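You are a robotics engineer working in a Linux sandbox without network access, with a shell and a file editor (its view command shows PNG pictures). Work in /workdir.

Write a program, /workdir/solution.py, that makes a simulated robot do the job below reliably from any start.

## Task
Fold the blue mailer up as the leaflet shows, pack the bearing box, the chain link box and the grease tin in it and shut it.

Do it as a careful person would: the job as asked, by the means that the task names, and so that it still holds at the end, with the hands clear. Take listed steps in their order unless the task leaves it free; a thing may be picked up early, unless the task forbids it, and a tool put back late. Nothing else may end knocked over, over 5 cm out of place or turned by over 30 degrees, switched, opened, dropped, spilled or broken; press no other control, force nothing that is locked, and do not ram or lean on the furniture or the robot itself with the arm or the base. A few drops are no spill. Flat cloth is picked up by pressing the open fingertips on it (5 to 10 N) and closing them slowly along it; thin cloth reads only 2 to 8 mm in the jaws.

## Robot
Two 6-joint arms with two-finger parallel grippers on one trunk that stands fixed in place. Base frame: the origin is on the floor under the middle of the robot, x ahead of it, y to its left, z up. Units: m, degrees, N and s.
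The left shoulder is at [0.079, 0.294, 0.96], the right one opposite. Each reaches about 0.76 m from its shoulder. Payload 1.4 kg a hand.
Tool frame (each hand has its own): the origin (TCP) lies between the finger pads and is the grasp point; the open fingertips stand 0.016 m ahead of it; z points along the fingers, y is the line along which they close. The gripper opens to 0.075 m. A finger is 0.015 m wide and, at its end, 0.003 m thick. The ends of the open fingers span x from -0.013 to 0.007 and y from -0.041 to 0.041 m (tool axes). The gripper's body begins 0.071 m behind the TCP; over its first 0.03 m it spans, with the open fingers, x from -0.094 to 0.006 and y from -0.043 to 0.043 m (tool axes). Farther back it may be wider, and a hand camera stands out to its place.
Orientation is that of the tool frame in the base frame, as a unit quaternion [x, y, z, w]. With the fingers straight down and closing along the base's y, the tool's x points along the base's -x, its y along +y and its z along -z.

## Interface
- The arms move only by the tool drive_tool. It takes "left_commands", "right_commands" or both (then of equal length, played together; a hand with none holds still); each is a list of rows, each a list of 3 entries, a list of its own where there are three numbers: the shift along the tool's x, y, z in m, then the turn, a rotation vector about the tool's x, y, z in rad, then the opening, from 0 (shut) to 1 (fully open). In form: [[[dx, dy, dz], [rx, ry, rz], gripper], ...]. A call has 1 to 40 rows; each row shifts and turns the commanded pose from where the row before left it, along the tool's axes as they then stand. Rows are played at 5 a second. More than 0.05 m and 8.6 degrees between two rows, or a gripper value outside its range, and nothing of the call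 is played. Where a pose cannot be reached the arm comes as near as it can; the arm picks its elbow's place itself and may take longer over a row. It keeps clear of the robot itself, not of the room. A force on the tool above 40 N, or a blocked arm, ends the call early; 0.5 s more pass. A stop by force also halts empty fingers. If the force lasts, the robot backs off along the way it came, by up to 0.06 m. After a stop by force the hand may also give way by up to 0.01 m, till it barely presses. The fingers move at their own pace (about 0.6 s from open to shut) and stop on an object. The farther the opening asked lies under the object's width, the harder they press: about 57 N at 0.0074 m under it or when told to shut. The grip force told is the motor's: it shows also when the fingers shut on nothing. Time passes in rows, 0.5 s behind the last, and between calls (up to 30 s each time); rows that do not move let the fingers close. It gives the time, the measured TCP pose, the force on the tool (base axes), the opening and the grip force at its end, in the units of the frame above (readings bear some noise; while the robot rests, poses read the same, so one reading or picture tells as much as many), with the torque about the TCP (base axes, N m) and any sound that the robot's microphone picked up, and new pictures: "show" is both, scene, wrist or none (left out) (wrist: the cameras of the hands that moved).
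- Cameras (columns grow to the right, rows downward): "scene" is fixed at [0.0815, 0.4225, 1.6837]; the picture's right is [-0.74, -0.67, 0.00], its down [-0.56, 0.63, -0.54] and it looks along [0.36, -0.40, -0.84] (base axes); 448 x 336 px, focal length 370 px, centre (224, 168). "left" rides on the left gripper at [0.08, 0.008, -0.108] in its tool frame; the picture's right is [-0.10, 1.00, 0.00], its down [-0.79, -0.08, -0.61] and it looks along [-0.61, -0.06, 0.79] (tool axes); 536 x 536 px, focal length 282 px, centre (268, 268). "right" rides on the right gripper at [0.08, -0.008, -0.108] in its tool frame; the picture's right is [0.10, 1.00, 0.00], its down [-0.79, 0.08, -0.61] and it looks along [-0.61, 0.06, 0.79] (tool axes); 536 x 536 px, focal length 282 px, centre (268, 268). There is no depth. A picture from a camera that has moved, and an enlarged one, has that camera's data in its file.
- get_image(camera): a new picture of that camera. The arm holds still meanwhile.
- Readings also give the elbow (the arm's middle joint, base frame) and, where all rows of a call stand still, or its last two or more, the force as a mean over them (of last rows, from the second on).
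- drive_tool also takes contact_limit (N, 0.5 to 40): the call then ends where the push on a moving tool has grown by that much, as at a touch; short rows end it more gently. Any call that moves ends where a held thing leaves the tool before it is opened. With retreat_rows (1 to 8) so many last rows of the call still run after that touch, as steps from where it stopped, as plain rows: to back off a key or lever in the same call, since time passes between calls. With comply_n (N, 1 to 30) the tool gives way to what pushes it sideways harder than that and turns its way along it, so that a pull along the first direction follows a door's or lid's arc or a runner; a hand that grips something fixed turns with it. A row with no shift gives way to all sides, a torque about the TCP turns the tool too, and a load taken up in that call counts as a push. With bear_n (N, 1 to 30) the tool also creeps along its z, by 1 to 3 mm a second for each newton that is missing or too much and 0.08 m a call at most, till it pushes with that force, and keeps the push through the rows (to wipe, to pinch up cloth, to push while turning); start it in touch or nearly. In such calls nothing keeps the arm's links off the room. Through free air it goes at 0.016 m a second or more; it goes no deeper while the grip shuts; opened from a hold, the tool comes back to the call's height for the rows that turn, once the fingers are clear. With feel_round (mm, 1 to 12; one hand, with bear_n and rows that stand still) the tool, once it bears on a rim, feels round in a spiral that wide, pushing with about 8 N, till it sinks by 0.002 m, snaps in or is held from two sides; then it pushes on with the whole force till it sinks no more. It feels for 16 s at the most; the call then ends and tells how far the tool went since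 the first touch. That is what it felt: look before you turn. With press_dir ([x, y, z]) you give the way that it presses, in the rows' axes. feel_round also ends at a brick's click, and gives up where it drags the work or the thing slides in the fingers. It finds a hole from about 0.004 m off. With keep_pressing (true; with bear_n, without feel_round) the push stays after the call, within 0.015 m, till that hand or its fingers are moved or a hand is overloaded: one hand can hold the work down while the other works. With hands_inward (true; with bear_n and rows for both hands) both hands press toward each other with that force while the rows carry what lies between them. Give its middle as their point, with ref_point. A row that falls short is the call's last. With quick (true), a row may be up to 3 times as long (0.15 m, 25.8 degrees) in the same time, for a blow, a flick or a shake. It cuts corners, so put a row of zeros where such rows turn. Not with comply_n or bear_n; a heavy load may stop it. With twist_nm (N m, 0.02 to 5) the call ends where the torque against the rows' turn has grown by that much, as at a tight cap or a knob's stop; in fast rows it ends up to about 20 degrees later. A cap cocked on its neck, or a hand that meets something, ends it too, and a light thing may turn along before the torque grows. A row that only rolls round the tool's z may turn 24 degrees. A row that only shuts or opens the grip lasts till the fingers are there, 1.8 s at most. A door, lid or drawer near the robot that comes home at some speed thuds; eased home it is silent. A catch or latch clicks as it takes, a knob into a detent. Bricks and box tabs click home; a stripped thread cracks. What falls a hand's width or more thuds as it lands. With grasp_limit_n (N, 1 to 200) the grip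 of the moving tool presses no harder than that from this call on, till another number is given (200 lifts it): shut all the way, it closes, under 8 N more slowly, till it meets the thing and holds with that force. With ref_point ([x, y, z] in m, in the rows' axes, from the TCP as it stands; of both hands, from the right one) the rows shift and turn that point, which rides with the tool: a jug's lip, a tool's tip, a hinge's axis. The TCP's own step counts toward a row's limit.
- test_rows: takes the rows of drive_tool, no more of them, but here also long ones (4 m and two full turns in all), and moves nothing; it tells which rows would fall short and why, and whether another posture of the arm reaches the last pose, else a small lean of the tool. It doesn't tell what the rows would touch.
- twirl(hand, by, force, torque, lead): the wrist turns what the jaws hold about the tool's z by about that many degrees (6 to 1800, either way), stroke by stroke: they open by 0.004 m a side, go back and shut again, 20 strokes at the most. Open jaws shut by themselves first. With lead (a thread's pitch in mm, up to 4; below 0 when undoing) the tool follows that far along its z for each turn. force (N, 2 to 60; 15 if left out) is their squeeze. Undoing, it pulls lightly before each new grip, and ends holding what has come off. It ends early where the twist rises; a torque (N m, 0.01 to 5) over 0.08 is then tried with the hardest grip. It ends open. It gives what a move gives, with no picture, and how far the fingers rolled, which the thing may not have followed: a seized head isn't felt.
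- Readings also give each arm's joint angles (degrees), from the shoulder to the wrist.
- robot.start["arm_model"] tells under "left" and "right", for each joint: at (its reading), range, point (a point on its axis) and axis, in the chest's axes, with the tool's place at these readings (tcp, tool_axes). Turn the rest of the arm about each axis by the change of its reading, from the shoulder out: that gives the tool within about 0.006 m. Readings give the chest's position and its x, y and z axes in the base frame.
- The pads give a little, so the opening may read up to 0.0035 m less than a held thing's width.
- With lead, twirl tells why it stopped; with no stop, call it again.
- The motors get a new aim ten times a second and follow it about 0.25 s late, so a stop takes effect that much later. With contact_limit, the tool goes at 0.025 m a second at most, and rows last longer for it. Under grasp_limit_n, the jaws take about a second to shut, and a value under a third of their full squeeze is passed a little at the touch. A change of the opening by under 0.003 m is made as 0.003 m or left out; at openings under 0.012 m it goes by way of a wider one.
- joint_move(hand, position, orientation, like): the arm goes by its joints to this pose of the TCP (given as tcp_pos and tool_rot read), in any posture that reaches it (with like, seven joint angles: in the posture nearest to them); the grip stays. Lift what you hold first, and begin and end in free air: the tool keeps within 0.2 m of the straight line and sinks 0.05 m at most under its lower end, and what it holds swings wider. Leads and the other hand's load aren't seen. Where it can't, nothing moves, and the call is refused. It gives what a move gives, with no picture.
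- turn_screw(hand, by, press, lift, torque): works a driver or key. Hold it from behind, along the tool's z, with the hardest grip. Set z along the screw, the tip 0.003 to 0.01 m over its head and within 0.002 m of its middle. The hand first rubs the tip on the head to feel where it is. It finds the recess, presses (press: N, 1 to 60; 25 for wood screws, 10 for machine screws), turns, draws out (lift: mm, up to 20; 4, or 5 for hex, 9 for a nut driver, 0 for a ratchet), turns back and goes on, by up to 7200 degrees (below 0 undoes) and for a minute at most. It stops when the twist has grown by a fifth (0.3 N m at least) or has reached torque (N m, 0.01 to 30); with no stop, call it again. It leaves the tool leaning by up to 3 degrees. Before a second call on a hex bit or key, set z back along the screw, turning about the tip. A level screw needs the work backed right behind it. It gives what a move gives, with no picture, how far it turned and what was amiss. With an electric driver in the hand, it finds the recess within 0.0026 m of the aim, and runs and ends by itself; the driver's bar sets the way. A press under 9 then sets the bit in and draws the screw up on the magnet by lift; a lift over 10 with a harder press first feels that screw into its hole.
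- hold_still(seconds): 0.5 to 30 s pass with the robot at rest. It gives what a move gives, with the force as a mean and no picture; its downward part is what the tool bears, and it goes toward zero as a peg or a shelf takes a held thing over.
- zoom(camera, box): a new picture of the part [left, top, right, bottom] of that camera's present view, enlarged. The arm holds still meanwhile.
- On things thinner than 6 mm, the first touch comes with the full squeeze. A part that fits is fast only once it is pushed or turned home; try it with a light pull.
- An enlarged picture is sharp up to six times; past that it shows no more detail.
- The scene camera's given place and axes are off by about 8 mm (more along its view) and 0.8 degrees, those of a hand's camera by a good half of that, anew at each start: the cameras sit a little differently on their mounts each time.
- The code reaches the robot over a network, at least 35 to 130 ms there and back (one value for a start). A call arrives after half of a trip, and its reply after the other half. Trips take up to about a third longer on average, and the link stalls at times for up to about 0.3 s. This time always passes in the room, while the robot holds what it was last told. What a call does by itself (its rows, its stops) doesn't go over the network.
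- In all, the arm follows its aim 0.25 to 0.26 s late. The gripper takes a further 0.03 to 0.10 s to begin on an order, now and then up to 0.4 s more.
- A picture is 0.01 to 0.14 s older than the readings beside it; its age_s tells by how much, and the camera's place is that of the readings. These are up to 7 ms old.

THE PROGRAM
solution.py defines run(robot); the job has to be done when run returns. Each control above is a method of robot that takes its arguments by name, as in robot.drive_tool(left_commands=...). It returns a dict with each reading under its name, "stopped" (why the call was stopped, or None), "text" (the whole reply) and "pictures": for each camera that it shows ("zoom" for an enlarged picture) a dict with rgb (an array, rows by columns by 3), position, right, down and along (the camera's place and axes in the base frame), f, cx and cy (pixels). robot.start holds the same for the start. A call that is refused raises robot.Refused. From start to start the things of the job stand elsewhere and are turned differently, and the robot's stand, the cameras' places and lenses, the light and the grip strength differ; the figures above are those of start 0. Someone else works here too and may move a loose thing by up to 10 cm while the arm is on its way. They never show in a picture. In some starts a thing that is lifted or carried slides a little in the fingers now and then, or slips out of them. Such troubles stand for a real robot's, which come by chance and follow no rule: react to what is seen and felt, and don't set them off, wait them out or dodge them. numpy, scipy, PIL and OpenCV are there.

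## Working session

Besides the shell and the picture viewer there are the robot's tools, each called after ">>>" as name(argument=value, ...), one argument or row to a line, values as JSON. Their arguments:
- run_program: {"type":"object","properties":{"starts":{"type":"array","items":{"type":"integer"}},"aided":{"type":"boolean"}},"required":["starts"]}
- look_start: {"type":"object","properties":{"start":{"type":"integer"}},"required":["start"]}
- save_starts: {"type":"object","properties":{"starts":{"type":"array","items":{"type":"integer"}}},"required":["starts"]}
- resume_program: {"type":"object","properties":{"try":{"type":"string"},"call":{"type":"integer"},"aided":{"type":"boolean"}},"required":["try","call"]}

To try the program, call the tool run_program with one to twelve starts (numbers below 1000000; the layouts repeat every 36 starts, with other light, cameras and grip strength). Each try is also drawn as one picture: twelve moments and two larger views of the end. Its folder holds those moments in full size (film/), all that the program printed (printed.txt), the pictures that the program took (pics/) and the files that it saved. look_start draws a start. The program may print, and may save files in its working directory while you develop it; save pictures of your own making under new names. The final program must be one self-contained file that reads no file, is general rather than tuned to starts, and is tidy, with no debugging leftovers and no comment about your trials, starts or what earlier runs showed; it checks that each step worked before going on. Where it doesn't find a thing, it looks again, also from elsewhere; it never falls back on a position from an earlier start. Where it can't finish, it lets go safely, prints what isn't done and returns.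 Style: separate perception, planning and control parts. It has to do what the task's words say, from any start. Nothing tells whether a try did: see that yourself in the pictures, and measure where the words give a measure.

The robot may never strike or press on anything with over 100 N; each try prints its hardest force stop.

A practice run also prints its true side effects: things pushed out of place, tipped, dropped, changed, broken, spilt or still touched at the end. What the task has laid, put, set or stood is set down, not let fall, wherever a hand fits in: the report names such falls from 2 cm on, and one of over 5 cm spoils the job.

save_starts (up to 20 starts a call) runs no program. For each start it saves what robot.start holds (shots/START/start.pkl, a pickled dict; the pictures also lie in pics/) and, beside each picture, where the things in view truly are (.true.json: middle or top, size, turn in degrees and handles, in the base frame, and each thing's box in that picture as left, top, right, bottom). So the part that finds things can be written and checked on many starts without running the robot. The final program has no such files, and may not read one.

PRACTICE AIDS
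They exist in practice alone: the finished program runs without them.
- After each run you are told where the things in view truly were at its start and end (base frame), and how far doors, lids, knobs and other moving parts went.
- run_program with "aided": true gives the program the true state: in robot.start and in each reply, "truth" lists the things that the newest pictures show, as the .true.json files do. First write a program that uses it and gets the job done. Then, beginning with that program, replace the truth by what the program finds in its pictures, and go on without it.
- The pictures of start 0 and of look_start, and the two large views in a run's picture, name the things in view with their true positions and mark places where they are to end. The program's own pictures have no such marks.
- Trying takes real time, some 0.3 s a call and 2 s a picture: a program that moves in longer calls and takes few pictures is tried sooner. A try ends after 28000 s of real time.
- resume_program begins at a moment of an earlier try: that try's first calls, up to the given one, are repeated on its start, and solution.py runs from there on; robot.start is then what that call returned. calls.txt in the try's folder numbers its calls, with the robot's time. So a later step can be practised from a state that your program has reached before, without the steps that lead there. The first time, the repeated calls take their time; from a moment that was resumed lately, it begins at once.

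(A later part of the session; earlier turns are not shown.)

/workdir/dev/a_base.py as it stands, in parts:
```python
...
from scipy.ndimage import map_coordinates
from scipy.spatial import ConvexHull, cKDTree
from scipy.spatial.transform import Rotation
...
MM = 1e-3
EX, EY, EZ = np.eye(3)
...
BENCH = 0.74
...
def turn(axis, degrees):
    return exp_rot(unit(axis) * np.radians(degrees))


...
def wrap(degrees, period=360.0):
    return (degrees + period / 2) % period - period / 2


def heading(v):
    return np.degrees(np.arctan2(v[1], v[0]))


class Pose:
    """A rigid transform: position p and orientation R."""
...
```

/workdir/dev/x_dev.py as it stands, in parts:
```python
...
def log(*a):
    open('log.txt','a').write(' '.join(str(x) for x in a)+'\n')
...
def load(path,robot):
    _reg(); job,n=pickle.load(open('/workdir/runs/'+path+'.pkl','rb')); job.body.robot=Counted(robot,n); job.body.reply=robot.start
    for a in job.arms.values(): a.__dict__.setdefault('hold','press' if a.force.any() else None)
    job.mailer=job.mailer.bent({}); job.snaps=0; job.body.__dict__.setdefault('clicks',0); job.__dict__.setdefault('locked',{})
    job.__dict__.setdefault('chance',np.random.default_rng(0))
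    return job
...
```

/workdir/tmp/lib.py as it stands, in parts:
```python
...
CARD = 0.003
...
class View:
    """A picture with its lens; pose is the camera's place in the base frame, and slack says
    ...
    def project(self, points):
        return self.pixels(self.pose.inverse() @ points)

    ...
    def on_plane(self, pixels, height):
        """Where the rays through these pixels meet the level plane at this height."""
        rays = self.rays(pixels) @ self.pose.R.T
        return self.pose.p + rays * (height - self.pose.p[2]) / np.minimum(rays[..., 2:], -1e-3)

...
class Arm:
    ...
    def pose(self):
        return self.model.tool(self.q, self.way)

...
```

```bash
cd /workdir; cat dev/d_see.py; cat tmp/h.py tmp/dry.py tmp/see.py
```

```text
# =============================================================================
# Perception
# =============================================================================

class View:
    """A picture with its lens; pose is the camera's place in the base frame, and slack says
    how many times less sure that is than for an arm that hangs free."""

    def __init__(self, picture, pose=None, blockers=np.zeros((0, 4)), slack=1):
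        self.blockers, self.slack = blockers, slack
        self.rgb = np.asarray(picture["rgb"])
        self.f, self.centre = picture["f"], np.array([picture["cx"], picture["cy"]])
        self.size = np.array(self.rgb.shape[1::-1])
        self.pose = picture_pose(picture) if pose is None else pose
        self.smooth = cv2.GaussianBlur(self.rgb.astype("f4"), (0, 0), 0.7)
        r, g, b = np.moveaxis(self.smooth, -1, 0)
        self.blue = ((b - r > 0.3 * b + 4) & (b > g) & (b > 25)).astype("f4")
        self.chroma = b - r

    def taken_from(self, pose, blockers):
        """The same lens at another place, to work out what it would show."""
        view = copy(self)
        view.pose, view.blockers = pose, blockers
        return view

    def pixels(self, local):
        """Pixels of points given in the camera's frame."""
        return self.centre + self.f * local[..., :2] / np.maximum(local[..., 2:], 1e-3)

    def project(self, points):
        return self.pixels(self.pose.inverse() @ points)

    def shows(self, pixels, border=4):
        return np.all((pixels > border) & (pixels < self.size - border), -1)

    def rays(self, pixels):
        """Rays through these pixels, in the camera's frame, each one unit deep."""
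        pixels = np.asarray(pixels, float)
        return np.concatenate([(pixels - self.centre) / self.f, np.ones(pixels.shape[:-1] + (1,))], -1)

    def hidden(self, points):
        """Whether one of the robot's arms stands before these points."""
        sight = points - self.pose.p
        reach = np.linalg.norm(sight, axis=1)[:, None]
        centres = self.blockers[:, :3] - self.pose.p
        along = (sight / reach) @ centres.T
        aside = (centres ** 2).sum(1) - along ** 2
        return ((along > 0.03) & (along < reach) & (aside < (self.blockers[:, 3] + 0.004) ** 2)).any(1)

    def on_plane(self, pixels, height):
        """Where the rays through these pixels meet the level plane at this height."""
        rays = self.rays(pixels) @ self.pose.R.T
        return self.pose.p + rays * (height - self.pose.p[2]) / np.minimum(rays[..., 2:], -1e-3)

    def pixel_jacobian(self, local):
        """Change of the pixels for a shift of points in the camera's frame."""
        jac = np.zeros((len(local), 2, 3))
        jac[:, 0, 0] = jac[:, 1, 1] = self.f / local[:, 2]
        jac[:, :, 2] = -self.f * local[:, :2] / local[:, 2:] ** 2
        return jac


def sample(image, pixels):
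    return map_coordinates(image, [pixels[..., 1] - 0.5, pixels[..., 0] - 0.5], order=1, mode="nearest")


def edge_normals(view, local, along, outward):
    """Unit normals in the picture of edges given in the camera's frame."""
    jac = view.pixel_jacobian(local)
    tangent = np.einsum("nij,nj->ni", jac, along)
    normal = np.c_[tangent[:, 1], -tangent[:, 0]]
    normal /= np.linalg.norm(normal, axis=1)[:, None] + 1e-9
    return normal * np.sign(np.einsum("ni,nij,nj->n", normal, jac, outward))[:, None], jac


def find_rim(view, pixels, normal, reach):
    """Along each normal, the offset at which blue card gives way to the bench."""
    red, blue = view.smooth[..., 0], view.smooth[..., 2]
    step = 0.25 if reach < 5 else 0.5
    offsets = np.arange(-reach, reach + 0.01, step)
    n = normal[:, None]
    line = pixels[:, None] + offsets[:, None] * n
    if reach >= 5:
        score = sample(view.blue, line - 1.5 * n) - sample(view.blue, line + 1.5 * n)
        score *= sample(red, line + 5 * n) > sample(blue, line + 5 * n) * 0.95
        score *= 16 * (1 - 0.4 * np.abs(offsets) / reach)
    else:
        score = sample(blue, line - 0.6 * n) - sample(blue, line + 0.6 * n)
    rows, best = np.arange(len(pixels)), score.argmax(1)
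    found = (score[rows, best] > 7) & (best > 0) & (best < len(offsets) - 1) & view.shows(pixels)
    offset = offsets[best]
    if reach < 5:
        k = np.clip(best, 1, len(offsets) - 2)
        a, b, c = score[rows, k - 1], score[rows, k], score[rows, k + 1]
        offset = offset + step * np.clip(0.5 * (a - c) / (a - 2 * b + c - 1e-9), -1, 1)
        edge = pixels + offset[:, None] * normal
        found &= sample(view.blue, edge - 2.5 * normal) > 0.9
        found &= sample(red, edge + 2.5 * normal) > 0.85 * sample(blue, edge + 2.5 * normal)
    return offset, found


def fit_flat_blank(view, guess):
    """The camera's pose in the flat blank's frame and its information matrix, or None."""
    points, outward = FLAT_RIM
    camera = guess
    for reach in (40, 25, 14, 8, 5, 4, 2.5, 2.5):
        to_camera = camera.inverse()
        local = to_camera @ points
        normal, jac = edge_normals(view, local, np.cross(outward, EZ) @ camera.R, outward @ camera.R)
        offset, found = find_rim(view, view.pixels(local), normal, reach)
        found &= local[:, 2] > 0.03
        if found.sum() < 40:
            return None
        slope = -np.einsum("ni,nij->nj", normal, jac)[found] @ to_camera.R
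        rows = np.c_[slope, np.cross(points[found] - camera.p, slope)]
        step, scale = np.zeros(6), max(0.4, reach / 6)
        for k in range(6):
            weight = 1 / (1 + ((offset[found] - rows @ step) / (scale * (4 if k < 2 else 1))) ** 2)
            info = rows.T @ (rows * weight[:, None])
            step = np.linalg.solve(info + np.diag([1e3] * 3 + [1e2] * 3), rows.T @ (weight * offset[found]))
        camera = Pose(camera.p + step[:3], exp_rot(step[3:]) @ camera.R)
    close = np.abs(offset[found] - rows @ step) < 0.6
    if close.sum() < 60 or close.mean() < 0.75:
        return None
    return camera, info / 0.6 ** 2


def locate_flat_blank(views, height):
    """A rough pose of the flat blank from a search over the whole bench, or None."""
    cell = 0.005
    xs, ys = np.arange(-0.1, 1.1, cell), np.arange(-0.6, 0.9, cell)
    grid = np.stack(np.meshgrid(xs, ys, [height], indexing="ij"), -1)[:, :, 0]
    evidence = np.zeros(grid.shape[:2], "f4")
    for view in views:
        pixels = view.project(grid)
        seen = view.shows(pixels, 1)
        bench = (view.smooth[..., 0] > 1.12 * view.smooth[..., 2] + 2).astype("f4")
        evidence += seen * (sample(view.blue, pixels) - sample(bench, pixels))
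    evidence = np.clip(evidence, -1, 1)
    half, best = 66, (0.0, None)
    for yaw in np.arange(-180, 180, 3.0):
        shape = np.zeros((2 * half + 1,) * 2, "u1")
        for panel in PANELS.values():
            corners = (panel.outline @ turn(EZ, yaw).T)[:, 1::-1] / cell + half
            cv2.fillPoly(shape, [np.round(corners * 16).astype("i4")], 1, shift=4)
        template = 2.0 * shape - cv2.dilate(shape, np.ones((9, 9), "u1"))
        score = cv2.matchTemplate(evidence, template.astype("f4"), cv2.TM_CCORR) / np.abs(template).sum()
        i, j = np.unravel_index(score.argmax(), score.shape)
        if score[i, j] > best[0]:
            best = score[i, j], Pose(grid[i + half, j + half], turn(EZ, yaw))
    return best[1] if best[0] > 0.3 else None


class EdgeSet:
    """The borders between blue and not blue that a view should show of the mailer."""

    def __init__(self, view, camera, mailer, names=PANELS):
        owners = np.array([name for name in names for _ in EDGES[name][0]])
        points = np.vstack([mailer.panels[name] @ EDGES[name][0] for name in names])
        along = np.vstack([EDGES[name][1] @ mailer.panels[name].R.T for name in names])
        local = camera.inverse() @ points
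        keep = (local[:, 2] > 0.04) & view.shows(view.pixels(local)) & ~view.hidden(points)
        owners, points, along, local = owners[keep], points[keep], along[keep], local[keep]
        pixels, jac = view.pixels(local), view.pixel_jacobian(local) @ camera.R.T
        tangent = np.einsum("nij,nj->ni", jac, along)
        length = np.linalg.norm(tangent, axis=1)
        normal = np.c_[tangent[:, 1], -tangent[:, 0]] / (length[:, None] + 1e-9)
        probes = np.vstack([pixels + k * normal for k in (0, -2.2, -0.5, 0.5, 2.2)])
        depth, blue = mailer.cast(camera.p, view.rays(probes) @ camera.R.T)
        depth, blue = depth.reshape(5, -1), blue.reshape(5, -1)
        keep = (depth[0] > local[:, 2] - 0.003) & (length * local[:, 2] > 0.25 * view.f)
        keep &= (blue[1] == blue[2]) & (blue[2] != blue[3]) & (blue[3] == blue[4])
        self.view, self.owners, self.points, self.pixels = view, owners[keep], points[keep], pixels[keep]
        self.normal = normal[keep] * np.where(blue[1][keep], 1, -1)[:, None]
        self.slope = np.einsum("ni,nij->nj", self.normal, jac[keep])

    def search(self, reach):
        """Along each normal, the offset in pixels of the border that the picture shows."""
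        offsets = np.arange(-reach - 1, reach + 1.01, 0.5)
        line = self.pixels[:, None] + offsets[:, None] * self.normal[:, None]
        chroma, blue = sample(self.view.chroma, line), sample(self.view.blue, line)
        drop = chroma[:, :-4] - chroma[:, 4:]
        drop *= (blue[:, :-4] > 0.5) & (chroma[:, 4:] < 0.62 * chroma[:, :-4])
        offsets = offsets[2:-2]
        score = np.sqrt(np.maximum(drop, 0)) * (1 - 0.45 * np.abs(offsets) / reach)
        rows, best = np.arange(len(line)), score.argmax(1)
        around = np.clip(best[:, None] + np.arange(-2, 3), 0, len(offsets) - 1)
        weight = np.maximum(chroma[:, 1:-3] - chroma[:, 3:-1], 0)[rows[:, None], around] ** 2 + 1e-6
        return (weight * offsets[around]).sum(1) / weight.sum(1), drop[rows, best] > 9

    def support(self, reach=2.0):
        offset, found = self.search(reach + 1)
        return found & (np.abs(offset) < reach)


class Sighting:
    """A fit of the mailer to some views: its merit, the share of its edges that show, and
    how unsure, in degrees, each fitted crease and, in m, its place still are."""

    def __init__(self, mailer, edge_sets, doubt, shift):
        self.mailer, self.doubt, self.shift = mailer, doubt, shift
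        self.owners = np.concatenate([edges.owners for edges in edge_sets])
        self.shown = np.concatenate([edges.support() for edges in edge_sets])
        self.merit = self.shown.sum() - 0.5 * np.sum(~self.shown)

    def share(self, name=None):
        """The share of the edges that show, of those that move with this crease or of all."""
        chosen = self.shown[np.isin(self.owners, carried_by(name))] if name else self.shown
        return chosen.sum() / (len(chosen) + 2)

    def unsure(self, spread):
        """Those of the creases in spread, and the floor, that the pictures leave in doubt."""
        names = [name for name, doubt in self.doubt.items()
                 if spread[name] > 3 and (doubt > 2.5 or self.share(name) < 0.5)]
        return names + ["floor"] * bool(self.share() < 0.55 or self.shift > 0.002)


def pixel_rates(mailer, names, owners, points, slope):
    """How edge points move in the picture as the mailer shifts and turns and these creases bend."""
    rates = [slope[:, 0], slope[:, 1], np.cross(points - mailer.pose.p, slope)[:, 2]]
    for name in names:
        hinges = [mailer.crease(panel) for panel in PANELS if crease_of(panel) == name]
        rates.append(np.isin(owners, carried_by(name)) * sum(np.cross(points - hinge, slope) @ axis for hinge, axis in hinges))
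    return np.transpose(rates)


def fit_mailer(views, guess, spread, shift=0.01, reaches=(24, 14, 8, 5, 3, 3), panels=PANELS):
    """Fits the mailer's place, and the creases named in spread (degrees), to these panels' edges."""
    names = list(spread)
    first = 3 + len(names)
    firmness = 1 / np.r_[shift, shift, 8 * shift, np.radians(list(spread.values())),
                         np.kron([view.slack for view in views], [0.0006] * 3 + [np.radians(0.2)] * 3)] ** 2
    change = np.zeros(len(firmness))

    def state():
        pose = Pose(guess.pose.p + [*change[:2], 0], exp_rot(change[2] * EZ) @ guess.pose.R)
        bends = {name: guess.angles[name] + np.degrees(d) for name, d in zip(names, change[3:])}
        fitted = Mailer(pose, guess.angles | bends)
        cameras = [Pose(view.pose.p + d[:3], exp_rot(d[3:]) @ view.pose.R)
                   for view, d in zip(views, change[first:].reshape(-1, 6))]
        return fitted, [EdgeSet(view, camera, fitted, panels) for view, camera in zip(views, cameras)]

    for reach in reaches:
        mailer, edge_sets = state()
        rows, misses = [], []
        for k, edges in enumerate(edge_sets):
            offset, found = edges.search(reach)
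            points, slope = edges.points[found], edges.slope[found]
            block = np.zeros((len(points), len(change)))
            block[:, :first] = pixel_rates(mailer, names, edges.owners[found], points, slope)
            block[:, first + 6 * k:first + 6 * k + 6] = -np.c_[slope, np.cross(points - edges.view.pose.p, slope)]
            rows.append(block)
            misses.append(offset[found])
        rows, misses = np.vstack(rows), np.concatenate(misses)
        step, scale = np.zeros(len(change)), max(0.7, reach / 5)
        for k in range(7):
            weight = 1 / (1 + ((misses - rows @ step) / (scale * max(1, 4 - k))) ** 2) / (2 * scale) ** 2
            info = rows.T @ (rows * weight[:, None]) + np.diag(firmness)
            step = np.linalg.solve(info, rows.T @ (weight * misses) - firmness * change)
        change += step
    sigma = np.sqrt(np.diag(np.linalg.inv(info)))
    return Sighting(*state(), dict(zip(names, np.degrees(sigma[3:]))), max(*sigma[:2], sigma[2] / 8))


def scan_crease(views, mailer, name, spread):
    """The mailer with this crease at the angle, near the present one, at which its edges show best."""
    def merit(bent):
        total = -0.7 * ((bent.angles[name] - mailer.angles[name]) / spread) ** 2
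        for view in views:
            offset, found = EdgeSet(view, view.pose, bent).search(6)
            total += np.sum(found / (1 + (offset / 3) ** 2) - 0.3)
        return total

    pace = 2.0 if len(carried_by(name)) > 1 else 4.0
    angles = mailer.angles[name] + np.arange(-2.5 * spread, 2.5 * spread + 1, pace)
    return max((mailer.bent({name: angle}) for angle in angles), key=merit)


def track_mailer(views, guess, spread, shift=0.01):
    """Finds the mailer near a guess; the creases with a wide spread are searched one by one."""
    loose = [name for name in CREASES if spread.get(name, 0) > 6]
    steady = [name for name in PANELS if not set(lineage(name)) & set(loose)]
    plain = fit_mailer(views, guess, spread, shift)
    if not loose:
        return plain
    mailer = fit_mailer(views, guess, {n: s for n, s in spread.items() if n in steady}, shift, panels=steady).mailer
    for name in loose:
        mailer = scan_crease(views, mailer, name, spread[name])
    return max(plain, fit_mailer(views, mailer, spread, shift, (8, 5, 3, 3)), key=lambda seen: seen.merit)


FINGERTIPS = np.array([[0.0052, -0.039, 0.0158], [0.0052, 0.039, 0.0158]])


def find_fingertips(views, mount):
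    """Pixels of the two open fingertips: they are what stays dark in all these pictures."""
    brightest = np.max([view.smooth[..., 2] for view in views], 0)
    tips = []
    for expected in views[0].pixels(mount.inverse() @ FINGERTIPS):
        left, top = (expected - [40, 45]).astype(int)
        patch = cv2.resize(brightest[top:top + 100, left:left + 80], None, fx=4, fy=4,
                           interpolation=cv2.INTER_CUBIC)
        light, dark = np.median(patch[:60]), np.percentile(patch[-60:], 10)
        labels = cv2.connectedComponents((patch < (light + dark) / 2).astype("u1"))[1]
        rows, columns = np.nonzero(labels == np.bincount(labels[-1][labels[-1] > 0], minlength=2).argmax())
        if light < 1.4 * dark or len(rows) == 0 or rows.min() < 4 or np.sum(rows == rows.min() + 12) > 44:
            return None
        tips.append([left + (columns[rows < rows.min() + 6].mean() + 0.5) / 4, top + rows.min() / 4])
    return np.array(tips)


class Calibration:
    """Finds both arms' errors from hand-camera pictures of the flat blank.

    Each stay of the blank has its own unknown place; the plane it lies in sets the height."""

    SCATTER = np.diag([0.0005 ** 2] * 3 + [np.radians(0.2) ** 2] * 3)

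    def __init__(self, models, height):
        self.models, self.height = models, height
        self.sightings, self.stays, self.tips = [], [], {}

    def blank(self, stay=-1):
        x, y, yaw = self.stays[stay]
        return Pose([x, y, self.height], exp_rot(yaw * EZ))

    def new_stay(self, pose):
        self.stays.append(np.array([pose.p[0], pose.p[1], np.radians(heading(pose.R[:, 0]))]))

    def add(self, hand, q, way, camera, info):
        """camera and info: what fit_flat_blank gave."""
        lever = np.eye(6)
        lever[:3, 3:] = skew(camera.R @ [0, 0, 0.14])
        covariance = np.linalg.inv(info) + lever @ self.SCATTER @ lever.T
        whiten = np.linalg.cholesky(np.linalg.inv(covariance)).T
        self.sightings.append((hand, q, way, camera, whiten, len(self.stays) - 1))

    def _sighting_rows(self, sighting, count):
        hand, q, way, camera, whiten, stay = sighting
        model, blank = self.models[hand], self.blank(stay)
        ours, seen = model.camera(q, way), blank @ camera
        rows = np.zeros((6, count))
        first = 30 * HANDS.index(hand)
        rows[:, first:first + 30] = model.camera_jacobian(q, way)
        rows[:2, 60 + 3 * stay:62 + 3 * stay] = -np.eye(2)
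        rows[:, 62 + 3 * stay] = -np.r_[np.cross(EZ, seen.p - blank.p), EZ]
        whiten = whiten @ np.kron(np.eye(2), blank.R.T)
        return whiten @ rows, whiten @ np.r_[seen.p - ours.p, log_rot(seen.R @ ours.R.T)]

    def _tip_rows(self, hand, count):
        view, pixels = self.tips[hand]
        mount = self.models[hand].true_mount()
        local = mount.inverse() @ FINGERTIPS
        rows = np.zeros((4, count))
        first = 30 * HANDS.index(hand) + 12
        for i, jac in enumerate(view.pixel_jacobian(local)):
            rows[2 * i:2 * i + 2, first:first + 6] = (
                jac @ mount.R.T @ np.c_[skew(FINGERTIPS[i] - mount.p), -np.eye(3)])
        return rows / 0.4, (pixels - view.pixels(local)).ravel() / 0.4

    def solve(self):
        """Fits everything and returns each sighting's misfit, in standard deviations."""
        count = 60 + 3 * len(self.stays)
        firmness = np.r_[1 / ArmModel.SPREAD ** 2, 1 / ArmModel.SPREAD ** 2, np.ones(count - 60)]
        for round_ in range(5):
            drift = np.concatenate([ArmModel.PRIOR - self.models[hand].errors for hand in HANDS])
            info, pull = np.diag(firmness), firmness * np.r_[drift, np.zeros(count - 60)]
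            blocks = [self._sighting_rows(s, count) for s in self.sightings]
            misfits = [np.linalg.norm(miss) / np.sqrt(6) for _, miss in blocks]
            for rows, miss in blocks + [self._tip_rows(hand, count) for hand in self.tips]:
                weight = 1.0 if round_ < 2 else 1 / (1 + np.mean(miss ** 2) / 4)
                info += weight * rows.T @ rows
                pull += weight * rows.T @ miss
            step = np.linalg.solve(info, pull)
            for i, hand in enumerate(HANDS):
                self.models[hand].errors += step[30 * i:30 * i + 30]
            for i, stay in enumerate(self.stays):
                stay += step[60 + 3 * i:63 + 3 * i]
        return np.array(misfits)


import sys,pickle,types
sys.path.insert(0,'/workdir/tmp')
import lib
from lib import *
np.set_printoptions(precision=4, suppress=True, linewidth=200)
sys.modules['<run_path>']=lib
lib.log=print
def getjob(p):
    j=pickle.load(open("/workdir/runs/"+p+".pkl","rb"))[0]; j.mailer=j.mailer.bent({}); return j
from h import *
import lib
def dry(job):
    for a in job.arms.values(): a.__dict__.setdefault('hold','press' if a.force.any() else None); job.body.clicks=0; job.__dict__.setdefault('locked',{}); job.snaps=0
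    job.__dict__.setdefault('chance',np.random.default_rng(0))
    class R:
        n=0; T={}; t=0
        def drive_tool(s,**k): s.n+=1; s.t+=.2*len(k.get('left_commands') or k['right_commands'])+.6; return dict(stopped=None,text='')
    job.body.robot=R(); job.body.reply={'left_force':0,'right_force':0}
    lib.Job.observe=lambda *a,**k:None; lib.Body.settle=lambda *a,**k:None; lib.Arm.learn_lag=lambda *a:None; lib.Body.gap=lambda s,h:.009; lib.Arm.pose=lib.Arm.goal
    lib.save=lambda *a:None; lib.err=lambda *a:''; lib.angles=lambda *a:''; lib.guarded=lambda f:f
    lib.log=lambda *a: None if str(a[0]).startswith('  ') else print(*a)
    return job
lib.guarded=lambda f:f
exec('def logplan'+open('/workdir/dev/x_dev.py').read().split('def logplan')[1].split('def err')[0],lib.__dict__)
def use(f): exec(open('/workdir/dev/'+f).read(),lib.__dict__)
def why(job,hand,design,others=np.zeros((0,4)),thr=14):
    model=job.arms[hand].model; s=design(job.mailer); q=None; gap=0; bends={}; out=[]
    for part,steps in s.parts.items():
      for k,st in enumerate(steps):
        q2=find_posture(model,st.pose,q)
        if q2 is None:
            qq,miss=model.solve(st.pose,q if q is not None else np.r_[0,.6,1.5,1,1.5,0]); out.append(f'{part}{k}:IK{np.degrees(qq).round().astype(int).tolist()}'); q=qq; continue
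        q=q2; gap=gap if st.gap is None else st.gap; bends=st.bends or bends
        S=arm_spheres(model,q,gap); B=job.mailer.bent(bends); n=len(HAND_SPHERES)
        best=min(((cKDTree(B.panels[nm]@p.cloud).query(S[FINGER_END:,:3])[0]-.0015-S[FINGER_END:,3]).min(),nm,int((cKDTree(B.panels[nm]@p.cloud).query(S[FINGER_END:,:3])[0]-S[FINGER_END:,3]).argmin())+FINGER_END) for nm,p in PANELS.items() if nm not in s.handled)
        nm=lambda i:str((HAND_SPHERES[i,:3]*1e3).round().astype(int).tolist()).replace(' ','') if i<n else f'link{i-n}'
        rc=room_clearance(S); rc[:FINGER_END]=3*rc[:FINGER_END]+.012
        lim=np.degrees(np.minimum(q-model.chain.limits[:,0],model.chain.limits[:,1]-q)); lim[2]=(np.degrees(q[2])-22)/1.5
        oc=sphere_distances(S,others)-Space.ARM_MARGIN
        c=[(best[0]*1e3+6,best[1]+nm(best[2])),(rc.min()*1e3+6,'room'+nm(rc.argmin())),(lim.min(),f'j{lim.argmin()}'),(oc.min()*1e3+6,'arm'+nm(oc.argmin()))]
        out+=[f'{part}{k}:{w}={v:.0f}' for v,w in c if v<thr]
    seen=set(); out=[o for o in out if not (o.split(':')[1] in seen or seen.add(o.split(':')[1]))]
    print(design.args,' '.join(out))
lib.snap=lambda *a:None; lib.state=lambda *a:None
from h import *
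import glob,time
exec(open('/workdir/dev/x_dev.py').read().split("TN=")[1].join(["TN=",""]).split("def angles")[0])
def loadsee(f):
    V,p,R,A,T=pickle.load(open(f,'rb'))
    views=[View(v[0],Pose(v[1],v[2]),*v[3:]) for v in V]
    return views,Mailer(Pose(p,R),A),dict.fromkeys(A,0)|{TN.get(k,k):t['now'] for k,t in T.items() if 'now' in t}
def draw(views,mailers,out,scale=1):
    ims=[]
    for v in views:
        im=cv2.resize(v.rgb[...,::-1].astype('u1'),None,fx=scale,fy=scale,interpolation=cv2.INTER_CUBIC)
        for M,c in zip(mailers,((0,255,0),(0,255,255))):
            e=EdgeSet(v,v.pose,M); ok=e.support()
            for p,o in zip(e.pixels,ok): cv2.circle(im,(int((p[0]+.5)*scale),int((p[1]+.5)*scale)),1,c if o else (0,0,255),-1)
        ims.append(im)
    cv2.imwrite(out,np.hstack(ims))
```

```bash
cd /workdir; ls shots/0 shots/0/pics; python3 - <<'E'
import json,cv2,numpy as np
T=json.load(open('shots/0/pics/000_right.true.json'))
print(json.dumps(T)[:1800])
ims=[]
for s in (0,1,2,3,5,9,13,19,22,30,33,35):
    im=cv2.imread(f'shots/{s}/pics/000_right.png'); T=json.load(open(f'shots/{s}/pics/000_right.true.json'))
    T=T if isinstance(T,list) else T['things']
    b=np.array([t['box'] for t in T if t['name'] in('bearing box','chain link box','grease tin')])
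    c=((b[:,:2].min(0)+b[:,2:].max(0))/2).astype(int) if len(b) else (268,268)
    p=np.pad(im,((120,120),(120,120),(0,0)))[c[1]:c[1]+240,c[0]:c[0]+240]
    ims.append(cv2.resize(p,(330,330),interpolation=cv2.INTER_CUBIC))
cv2.imwrite('tmp/items.png',np.vstack([np.hstack(ims[i:i+4]) for i in (0,4,8)]))
E
```

```text
shots/0:
pics
start.pkl

shots/0/pics:
000_left.json
000_left.png
000_left.true.json
000_right.json
000_right.png
000_right.true.json
000_scene.json
000_scene.png
000_scene.true.json
{"time_s": 0.0, "things": [{"name": "blue mailer", "centre": [0.488, 0.246, 0.741], "size": [0.186, 0.113, 0.003], "yaw": -85.0, "tilt": 0, "foot_top_z": [0.74, 0.743]}, {"name": "bearing box", "centre": [0.511, -0.099, 0.752], "size": [0.046, 0.044, 0.017], "yaw": -27.0, "tilt": 0, "foot_top_z": [0.744, 0.761], "box": [418, 283, 459, 314]}, {"name": "blue mailer inside", "top": [0.492, 0.246, 0.743], "size": [0.142, 0.086], "yaw": -85.0}, {"name": "chain link box", "centre": [0.473, -0.162, 0.752], "size": [0.06, 0.036, 0.017], "yaw": -34.0, "tilt": 0, "foot_top_z": [0.744, 0.761], "box": [391, 261, 437, 298]}, {"name": "grease tin", "centre": [0.436, -0.224, 0.753], "size": [0.046, 0.046, 0.018], "yaw": -31.0, "tilt": 0, "foot_top_z": [0.744, 0.762], "box": [370, 245, 403, 274]}, {"name": "blue mailer front wall", "centre": [0.401, 0.238, 0.741], "moves": "turns", "axis": [-0.09, 1.0, 0.0], "pivot": [0.432, 0.241, 0.741], "now": 0.0, "shut_open": [90.0, 0.0]}, {"name": "blue mailer right front ear", "centre": [0.412, 0.124, 0.741], "handles": [[0.417, 0.105, 0.741]], "moves": "turns", "axis": [-1.0, -0.09, 0.0], "pivot": [0.408, 0.149, 0.741], "now": -0.0, "shut_open": [90.0, 0.0]}, {"name": "blue mailer left front ear", "centre": [0.392, 0.353, 0.741], "handles": [[0.394, 0.373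, 0.741]], "moves": "turns", "axis": [1.0, 0.09, 0.0], "pivot": [0.392, 0.328, 0.741], "now": -0.0, "shut_open": [90.0, 0.0]}, {"name": "blue mailer right outer wall", "centre": [0.499, 0.121, 0.741], "moves": "turns", "axis": [-1.0, -0.09, 0.0], "pivot": [0.496, 0.153, 0.741], "now": -0.0, "shut_open": [90.0, 0.0], "box": [517, 297, 536, 321]}, {"name": "blue mailer right wall top", "centre": [0.502, 0.087, 0.741], "moves": "turns", "axis": [-1.0, -0.09, 0.0], "pivot": [0.502, 0.09, 0.741], "nTraceback (most recent call last):
  File "<stdin>", line 8, in <module>
KeyError: 'box'
```

```bash
cd /workdir; python3 - <<'E'
import json,cv2,numpy as np
ims=[]
for s in (0,1,2,3,5,9,13,19,22,30,33,35):
    im=cv2.imread(f'shots/{s}/pics/000_right.png'); T=json.load(open(f'shots/{s}/pics/000_right.true.json'))
    T=T if isinstance(T,list) else T['things']
    b=np.array([t['box'] for t in T if t['name'] in('bearing box','chain link box','grease tin') and 'box' in t])
    c=((b[:,:2].min(0)+b[:,2:].max(0))/2).astype(int) if len(b) else (268,268)
    p=np.pad(im,((110,110),(110,110),(0,0)))[c[1]:c[1]+220,c[0]:c[0]+220]
    ims.append(cv2.resize(p,(330,330),interpolation=cv2.INTER_CUBIC))
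cv2.imwrite('tmp/items.png',np.vstack([np.hstack(ims[i:i+4]) for i in (0,4,8)]))
names=set()
for s in range(36):
    for c in ('left','right','scene'):
        names|={t['name'] for t in json.load(open(f'shots/{s}/pics/000_{c}.true.json'))['things'] if 'mailer' not in t['name']}
print(names)
for s in range(36):
    D={}
    for c in ('left','right','scene'):
        D|={t['name']:t for t in json.load(open(f'shots/{s}/pics/000_{c}.true.json'))['things'] if 'mailer' not in t['name']}
    print(s,*[f"{n[:2]} {D[n]['centre'][:2]} {D[n]['yaw']:.0f}" for n in ('bearing box','chain link box','grease tin') if n in D], set(str(D[n]['size']) for n in D) if s in(0,7,20) else '')
E
```

```text
{'bearing box', 'grease tin', 'spares tray', 'chain link box'}
0 be [0.511, -0.099] -27 ch [0.473, -0.162] -34 gr [0.436, -0.224] -31 {'[0.046, 0.044, 0.017]', '[0.046, 0.046, 0.018]', '[0.06, 0.036, 0.017]'}
1 be [0.428, -0.185] -17 ch [0.401, -0.254] -24 gr [0.375, -0.321] -21 
2 be [0.427, -0.133] 98 ch [0.501, -0.128] 91 gr [0.573, -0.123] 94 
3 be [0.524, -0.175] -86 ch [0.45, -0.175] -93 gr [0.378, -0.175] -90 
4 be [0.301, -0.398] 149 ch [0.343, -0.338] 142 gr [0.385, -0.279] 145 
5 be [0.467, -0.253] -83 ch [0.393, -0.256] -90 gr [0.321, -0.259] -87 
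6 be [0.553, -0.098] -95 ch [0.48, -0.086] -102 gr [0.409, -0.074] -99 
7 be [0.414, -0.063] 6 ch [0.417, -0.137] -1 gr [0.419, -0.209] 2 {'[0.046, 0.044, 0.017]', '[0.046, 0.046, 0.018]', '[0.06, 0.036, 0.017]'}
8 be [0.432, -0.215] -171 ch [0.425, -0.142] -178 gr [0.419, -0.07] -175 
9 be [0.447, -0.235] -28 ch [0.408, -0.298] -35 gr [0.37, -0.359] -32 
10 be [0.403, -0.22] 160 ch [0.433, -0.152] 153 gr [0.462, -0.087] 156 
11 be [0.472, -0.124] -89 ch [0.398, -0.12] -96 gr [0.326, -0.117] -93 
12 be [0.437, -0.225] -171 ch [0.43, -0.151] -178 gr [0.424, -0.079] -175 
13 be [0.411, -0.231] 179 ch [0.418, -0.157] 172 gr [0.424, -0.085] 175 
14 be [0.472, -0.389] -177 ch [0.474, -0.315] 176 gr [0.476, -0.243] 179 
15 be [0.529, -0.41] -170 ch [0.521, -0.337] -177 gr [0.513, -0.265] -174 
16 be [0.422, -0.147] -22 ch [0.389, -0.214] -29 gr [0.358, -0.278] -26 
17 be [0.356, -0.188] 121 ch [0.422, -0.155] 114 gr [0.486, -0.123] 117 
18 be [0.397, -0.154] -6 ch [0.384, -0.227] -13 gr [0.372, -0.298] -10 
19 be [0.392, -0.211] -47 ch [0.335, -0.258] -54 gr [0.279, -0.304] -51 
20 be [0.513, -0.352] -165 ch [0.499, -0.279] -172 gr [0.485, -0.209] -169 {'[0.046, 0.044, 0.017]', '[0.046, 0.046, 0.018]', '[0.06, 0.036, 0.017]'}
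21 be [0.327, -0.121] 23 ch [0.35, -0.192] 16 gr [0.373, -0.26] 19 
22 be [0.376, -0.298] -177 ch [0.377, -0.224] 176 gr [0.378, -0.152] 180 
23 be [0.397, -0.231] 151 ch [0.436, -0.168] 144 gr [0.475, -0.108] 147 
24 be [0.412, -0.074] -12 ch [0.393, -0.146] -19 gr [0.373, -0.215] -16 
25 be [0.356, -0.165] 155 ch [0.392, -0.101] 148 gr [0.428, -0.038] 151 
26 be [0.469, -0.272] -160 ch [0.45, -0.2] -167 gr [0.43, -0.131] -164 
27 be [0.457, -0.303] -164 ch [0.442, -0.231] -171 gr [0.426, -0.161] -168 
28 be [0.487, -0.245] -178 ch [0.49, -0.171] 175 gr [0.493, -0.099] 178 
29 be [0.357, -0.168] 92 ch [0.431, -0.171] 85 gr [0.503, -0.173] 88 
30 be [0.264, -0.139] 96 ch [0.338, -0.137] 89 gr [0.41, -0.135] 92 
31 be [0.397, -0.113] 2 ch [0.394, -0.187] -5 gr [0.391, -0.259] -2 
32 be [0.499, -0.345] 179 ch [0.505, -0.271] 172 gr [0.511, -0.2] 175 
33 be [0.459, -0.293] -104 ch [0.389, -0.27] -111 gr [0.32, -0.248] -108 
34 be [0.367, -0.269] 80 ch [0.439, -0.287] 73 gr [0.509, -0.304] 76 
35 be [0.414, -0.27] 94 ch [0.488, -0.269] 87 gr [0.56, -0.269] 90 
```

View /workdir/tmp/items.png

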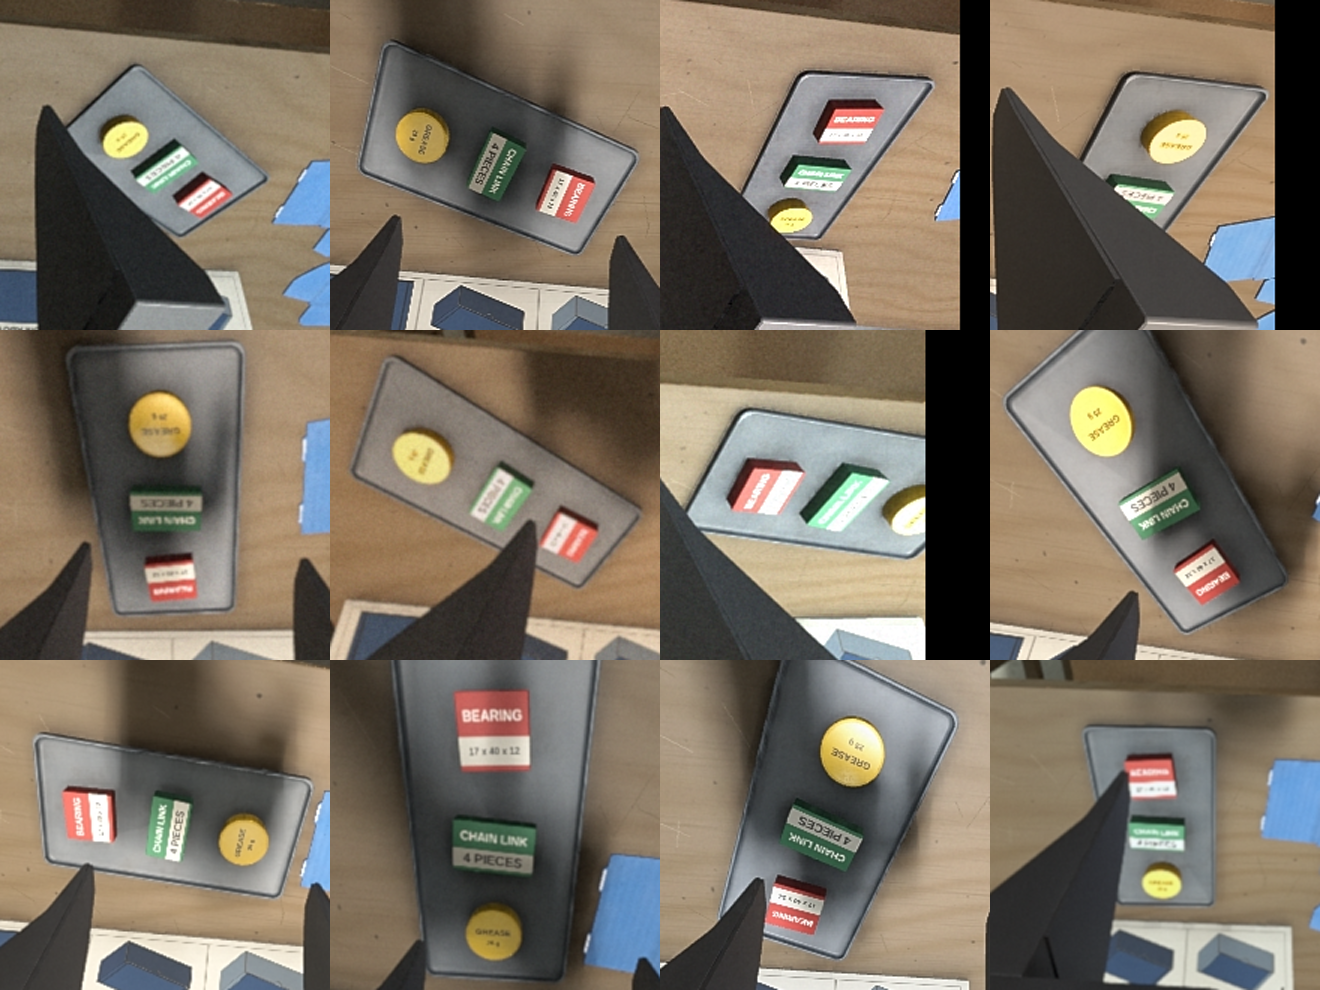

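```bash
cd /workdir; python3 - <<'E'
import json,cv2,numpy as np
out={n:[] for n in ('bearing box','chain link box','grease tin','bench')}
for s in range(36):
  for cam in ('right',):
    im=cv2.imread(f'shots/{s}/pics/000_{cam}.png'); T=json.load(open(f'shots/{s}/pics/000_{cam}.true.json'))['things']
    hsv=cv2.cvtColor(cv2.GaussianBlur(im,(0,0),.7).astype('f4')/255,cv2.COLOR_BGR2HSV); H=(hsv[...,0]+60)%360-60
    m=(H>10)&(H<50)&(hsv[...,1]>.15)&(hsv[...,2]>.2)
    for t in T:
        if t['name'] in out and 'box' in t:
            l,u,r,b=t['box']; h=H[u:b,l:r]; S=hsv[u:b,l:r,1]; V=hsv[u:b,l:r,2]; m[max(0,u-5):b+5,max(0,l-5):r+5]=0
            lo,hi={'bearing box':(-25,15),'chain link box':(100,180),'grease tin':(30,70)}[t['name']]
            k=(h>lo)&(h<hi)&(S>.3)&(V>.15)
            if k.sum()>200: out[t['name']].append([s,*np.percentile(h[k],[5,50,95]),*np.percentile(S[k],[10,50]),*np.percentile(V[k],[10,50])])
    out['bench'].append([s,*np.percentile(H[m],[1,50,99]),*np.percentile(hsv[...,1][m],[50,99]),*np.percentile(hsv[...,2][m],[10,50])])
np.set_printoptions(precision=2,suppress=True,linewidth=200)
for n,v in out.items():
    v=np.array(v); print(n,len(v)); print(v.min(0)[1:],v.max(0)[1:])
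B=np.array(out['bench']); G=np.array(out['grease tin'])
for g in G[::2]: print(g[:6],B[int(g[0])][1:6])
E
```

```text
bearing box 33
[-8.    0.    1.13  0.33  0.42  0.17  0.32] [ 7.25  9.7  14.03  0.41  0.63  0.57  0.95]
chain link box 27
[103.31 127.06 132.41   0.31   0.33   0.16   0.27] [149.43 150.94 160.     0.33   0.42   0.38   0.68]
grease tin 33
[34.82 41.14 43.73  0.31  0.34  0.26  0.4 ] [48.78 60.59 62.24  0.53  0.66  0.8   1.  ]
bench 36
[18.75 29.19 37.14  0.19  0.3   0.23  0.43] [34.   40.   50.    0.38  0.65  0.49  0.72]
[ 0.   43.9  57.84 60.56  0.37  0.44] [30.   36.92 48.75  0.29  0.48]
[ 2.   38.51 56.95 60.    0.35  0.42] [22.31 30.57 42.    0.33  0.48]
[ 4.   42.24 44.24 47.91  0.49  0.6 ] [30.7  33.68 45.    0.31  0.41]
[ 6.   41.89 45.   59.23  0.33  0.53] [27.69 34.29 45.    0.31  0.46]
[ 8.   38.84 41.64 50.92  0.5   0.66] [22.5  30.83 41.82  0.37  0.44]
[10.   42.58 48.37 53.02  0.47  0.62] [30.61 32.86 48.    0.33  0.4 ]
[12.   39.69 53.51 60.    0.41  0.47] [29.3  38.18 49.29  0.21  0.48]
[14.   38.82 51.11 55.04  0.42  0.54] [24.   29.19 37.14  0.26  0.35]
[17.   40.   58.42 60.    0.39  0.47] [30.   33.33 47.65  0.35  0.44]
[19.   42.33 59.44 60.    0.39  0.45] [28.8  32.31 42.    0.34  0.42]
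[21.   36.21 49.88 55.    0.31  0.34] [24.   30.88 41.74  0.38  0.45]
[23.   38.82 55.8  60.    0.32  0.39] [30.   34.81 48.95  0.35  0.46]
[25.   42.63 51.9  53.91  0.44  0.59] [31.67 35.   47.37  0.29  0.45]
[27.   48.78 51.43 55.09  0.47  0.6 ] [34.   37.89 47.14  0.23  0.32]
[29.   39.14 55.83 57.91  0.38  0.45] [26.84 30.7  41.25  0.32  0.43]
[31.   43.08 60.59 61.8   0.37  0.41] [27.27 32.31 38.82  0.23  0.3 ]
[35.   42.63 58.8  62.24  0.38  0.46] [26.67 36.52 47.14  0.31  0.65]
```

```bash
cd /workdir; cat > dev/d_spares.py <<'E'
def colour_mask(view, colour):
    """Where the picture shows red, green or yellow; the bench's own brown sets the balance."""
    r, g, b = np.moveaxis(np.log(view.smooth + 8), -1, 0)
    green, warm = g - (r + b) / 2, r - b
    bench = (warm > 0.15) & (r > g) & (g > b)
    green -= np.median(green[bench]) - 0.04 if bench.sum() > 3000 else 0.0
    return {"red": (green < -0.11) & (warm > 0.25), "green": (green > 0.12) & (g > r + 0.12) & (g > b),
            "yellow": (green > 0.15) & (r > g - 0.1) & (warm > 0.3)}[colour].astype("u1")


def draw_spare(view, spare, pose, label, corner, size):
    """The part of this window of the picture that the spare's colour should fill, from 0 to 1."""
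    canvas = np.zeros(3 * size[::-1], "u1")
    for points, value in ((spare.corners, 255), (spare.label, 0))[:1 + label]:
        pixels = (view.project(pose @ points) - corner) * 3 - 0.5
        cv2.fillConvexPoly(canvas, cv2.convexHull(np.round(pixels * 8).astype("i4")), value, shift=3)
    return cv2.resize(canvas, tuple(size), interpolation=cv2.INTER_AREA) / 255


def fit_spare(view, spare, blob, label):
    """The pose at which the spare best explains this blob of colour, and the share by which the two overlap."""
    rows, columns = np.nonzero(blob)
    middle = view.on_plane([columns.mean() + 0.5, rows.mean() + 0.5], SPARE_LEVEL + spare.size[2] / 2)
    reach = int(view.f * 0.06 / np.linalg.norm(middle - view.pose.p)) + np.ptp(rows) // 2
    corner, size = np.array([columns.mean(), rows.mean()], int) - reach, np.array([2 * reach] * 2)
    window = np.pad(blob, 2 * reach)[corner[1] + 2 * reach:, corner[0] + 2 * reach:][:2 * reach, :2 * reach]

    def pose_of(x):
        return Pose([middle[0] + x[0] * MM, middle[1] + x[1] * MM, SPARE_LEVEL], turn(EZ, x[2]))

    def misfit(x):
        drawn = draw_spare(view, spare, pose_of(x), label, corner, size)
        return 1 - np.minimum(drawn, window).sum() / np.maximum(drawn, window).sum()

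    guesses = [np.r_[(turn(EZ, yaw) @ spare.label.mean(0))[:2] / MM * 0.6 * label, yaw] for yaw in range(0, 360, 20)]
    fits = [minimize(misfit, x, method="Nelder-Mead",
                     options={"initial_simplex": x + np.vstack([np.diag([3, 3, 8]), np.zeros(3)]), "xatol": 0.2})
            for x in sorted(guesses, key=misfit)[:3 if spare.faces else 1]]
    best = min(fits, key=lambda fit: fit.fun)
    return pose_of(best.x), 1 - best.fun


def find_spare(view, spare):
    """The spare's pose, label up or down, if the view shows it whole; else None."""
    mask = colour_mask(view, spare.colour)
    count, labels, stats, centres = cv2.connectedComponentsWithStats(cv2.dilate(mask, np.ones((5, 5), "u1")))
    best = (None, 0.7)
    for k in 1 + np.argsort(-stats[1:, cv2.CC_STAT_AREA])[:3]:
        blob = mask * (labels == k)
        pixel = np.linalg.norm(view.on_plane(centres[k], SPARE_LEVEL) - view.pose.p) / view.f
        if not 0.15 < blob.sum() * pixel ** 2 / np.prod(spare.size[:2]) < 3.5:
            continue
        rims = cv2.findContours(cv2.morphologyEx(blob, cv2.MORPH_CLOSE, np.ones((3, 3), "u1")),
                                cv2.RETR_CCOMP, cv2.CHAIN_APPROX_SIMPLE)[0]
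        for rim in rims:
            if cv2.contourArea(rim) * pixel ** 2 < 2.5e-4:
                cv2.drawContours(blob, [rim], 0, 1, -1)
        for label in (True, False)[not spare.faces:]:
            best = max(best, fit_spare(view, spare, blob, label), key=lambda fit: fit[1])
    return best


E
cat > dev/b_spares.py <<'E'
class Spare:
    """A thing to pack. Its frame has the origin under its middle; a box has a white label on part of its top."""

    def __init__(self, name, colour, size, slot, label=None):
        self.name, self.colour, self.size, self.slot = name, colour, np.array(size) * MM, np.r_[slot, 0] * MM
        self.faces = label is not None
        half = self.size / 2
        outline = ([(x * half[0], y * half[1]) for x in (1, -1) for y in (1, -1)] if self.faces else
                   [(turn(EZ, angle) @ EX * half[0])[:2] for angle in range(0, 360, 15)])
        self.corners = np.array([(x, y, z) for x, y in outline for z in (0, self.size[2])])
        self.label = np.array([(x, min(y, (label or 0) * MM), self.size[2]) for x, y in outline])
        grid = np.mgrid[-1:1:9j, -1:1:9j].reshape(2, -1).T
        self.cloud = np.array([np.r_[p * (half[:2] - CARD / 2), z] for p in grid for z in (0.006, self.size[2] - CARD / 2)
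                               if self.faces or p @ p < 1.1])


SPARE_LEVEL = BENCH + CARD
SPARES = [Spare("chain link box", "green", (60, 36, 17), (0, 0), -1),
          Spare("bearing box", "red", (46, 44, 17), (0, 47), -1),
          Spare("grease tin", "yellow", (46, 46, 18), (0, -47))]


E
sed -i 's/^from scipy.spatial import ConvexHull/from scipy.optimize import minimize\nfrom scipy.spatial import ConvexHull/' dev/a_base.py; cat dev/lib.sh; sh dev/lib.sh; cat > tmp/sp.py <<'E'
from h import *
import json,time
ims=[]
for s in range(36):
    S=pickle.load(open(f'../shots/{s}/start.pkl','rb')); v=View(S['pictures']['right'])
    T={t['name']:t for t in json.load(open(f'../shots/{s}/pics/000_right.true.json'))['things']}
    o=[]; im=v.rgb[...,::-1].astype('u1').copy(); t0=time.time()
    for sp in SPARES:
        m=colour_mask(v,sp.colour); P,q=find_spare(v,sp)
        im[m>0]={'red':(0,0,255),'green':(0,255,0),'yellow':(0,255,255)}[sp.colour]
        if P is None: o.append(f'{sp.name[:2]} --- {"box" in T.get(sp.name,{})}'); continue
        t=T[sp.name]; o.append(f"{sp.name[:2]} {q:.2f} {np.round((P.p[:2]-t['centre'][:2])*1e3)} {wrap(heading(P.R[:,0])-t['yaw'])*sp.faces:.0f}")
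    print(s,' | '.join(o),'%.1fs'%(time.time()-t0)); ims.append(cv2.resize(im,(260,260),interpolation=cv2.INTER_AREA))
cv2.imwrite('m.png',np.vstack([np.hstack(ims[i:i+6]) for i in range(0,24,6)]))
E
cd tmp; python3 sp.py
```

```text
cd /workdir; cat dev/[a-w]_*.py > tmp/lib.py
0 ch 0.76 [ 17. -17.] 2 | be 0.72 [ 19. -16.] 1 | gr 0.88 [ 17. -16.] 0 0.3s
1 ch 0.77 [16. 20.] 3 | be 0.80 [14. 23.] 2 | gr 0.93 [19. 18.] 0 0.2s
2 ch 0.79 [-13.   0.] -3 | be 0.78 [-8.  6.] -3 | gr 0.82 [-17.  -6.] -0 0.3s
3 ch --- True | be --- False | gr --- True 0.2s
4 ch 0.76 [10.  7.] 1 | be 0.71 [11.  3.] 4 | gr 0.95 [11. 10.] -0 0.3s
5 ch 0.73 [34.  7.] -175 | be --- True | gr 0.73 [13. -1.] 0 0.3s
6 ch 0.84 [27.  0.] -4 | be --- True | gr --- True 0.3s
7 ch 0.71 [-4. -5.] -5 | be 0.70 [-2. -8.] -1 | gr 0.85 [-5. -3.] -0 0.3s
8 ch 0.88 [  3. -16.] -0 | be 0.73 [  5. -18.] 1 | gr 0.95 [  2. -16.] -0 0.2s
9 ch 0.80 [11.  5.] -178 | be 0.71 [-2. -9.] -1 | gr 0.90 [  3. -12.] 0 0.2s
10 ch 0.75 [2. 9.] 3 | be 0.82 [6. 8.] 3 | gr 0.92 [-1. 10.] -0 0.3s
11 ch --- True | be --- True | gr --- True 0.3s
12 ch 0.87 [ 0. 12.] -0 | be 0.82 [-2. 10.] -1 | gr 0.85 [ 3. 16.] -0 0.2s
13 ch 0.84 [-16.  22.] -2 | be 0.76 [-15.  20.] -1 | gr --- True 0.3s
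14 ch 0.75 [-15.  -6.] 1 | be 0.75 [-14.  -5.] 3 | gr 0.88 [-14.  -6.] -0 0.2s
15 ch --- False | be 0.75 [31.  6.] -4 | gr --- False 0.1s
16 ch --- True | be --- True | gr 0.92 [ -5. -12.] 0 0.3s
17 ch 0.93 [13. -3.] -3 | be 0.92 [10. -2.] -3 | gr 0.94 [18. -4.] -0 0.3s
18 ch 0.82 [-11. -19.] -1 | be 0.80 [-12. -18.] 0 | gr 0.95 [-10. -21.] 0 0.2s
19 ch 0.81 [-11.  18.] -3 | be 0.82 [-8. 15.] -4 | gr 0.93 [-14.  22.] 0 0.2s
20 ch --- False | be --- False | gr 0.93 [16. 60.] 0 0.1s
21 ch 0.86 [-12.  13.] -6 | be 0.80 [-7. 13.] -5 | gr --- True 0.2s
22 ch 0.76 [ 7. 19.] -2 | be --- True | gr 0.95 [12. 20.] -0 0.2s
23 ch --- True | be --- True | gr --- True 0.2s
24 ch 0.80 [ 3. 13.] -3 | be 0.83 [ 9. 12.] -4 | gr 0.93 [-0. 13.] 0 0.3s
25 ch 0.92 [31. 16.] -5 | be 0.90 [23. 14.] -4 | gr 0.94 [38. 20.] -0 0.3s
26 ch --- True | be 0.85 [-10.  -5.] -3 | gr 0.96 [ 0. -0.] -0 0.2s
27 ch 0.72 [11.  6.] -3 | be 0.82 [9. 4.] -2 | gr 0.96 [15.  9.] 0 0.2s
28 ch 0.82 [4. 3.] 1 | be --- True | gr 0.85 [5. 3.] -0 0.2s
29 ch 0.91 [ -6. -22.] 2 | be 0.80 [ -5. -22.] 1 | gr 0.88 [ -7. -25.] -0 0.2s
30 ch 0.93 [16. 12.] 1 | be 0.86 [15. 11.] 1 | gr 0.97 [18. 15.] -0 0.2s
31 ch 0.81 [16.  5.] -1 | be 0.77 [19.  4.] -3 | gr 0.92 [16.  5.] 0 0.3s
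32 ch --- False | be --- True | gr --- True 0.1s
33 ch 0.75 [34. -9.] 175 | be --- True | gr 0.74 [13. -1.] 0 0.3s
34 ch 0.91 [4. 4.] 6 | be 0.89 [ 1. -1.] 5 | gr --- True 0.2s
35 ch 0.89 [17. 15.] 4 | be 0.88 [16. 11.] 2 | gr 0.91 [20. 20.] -0 0.2s
```

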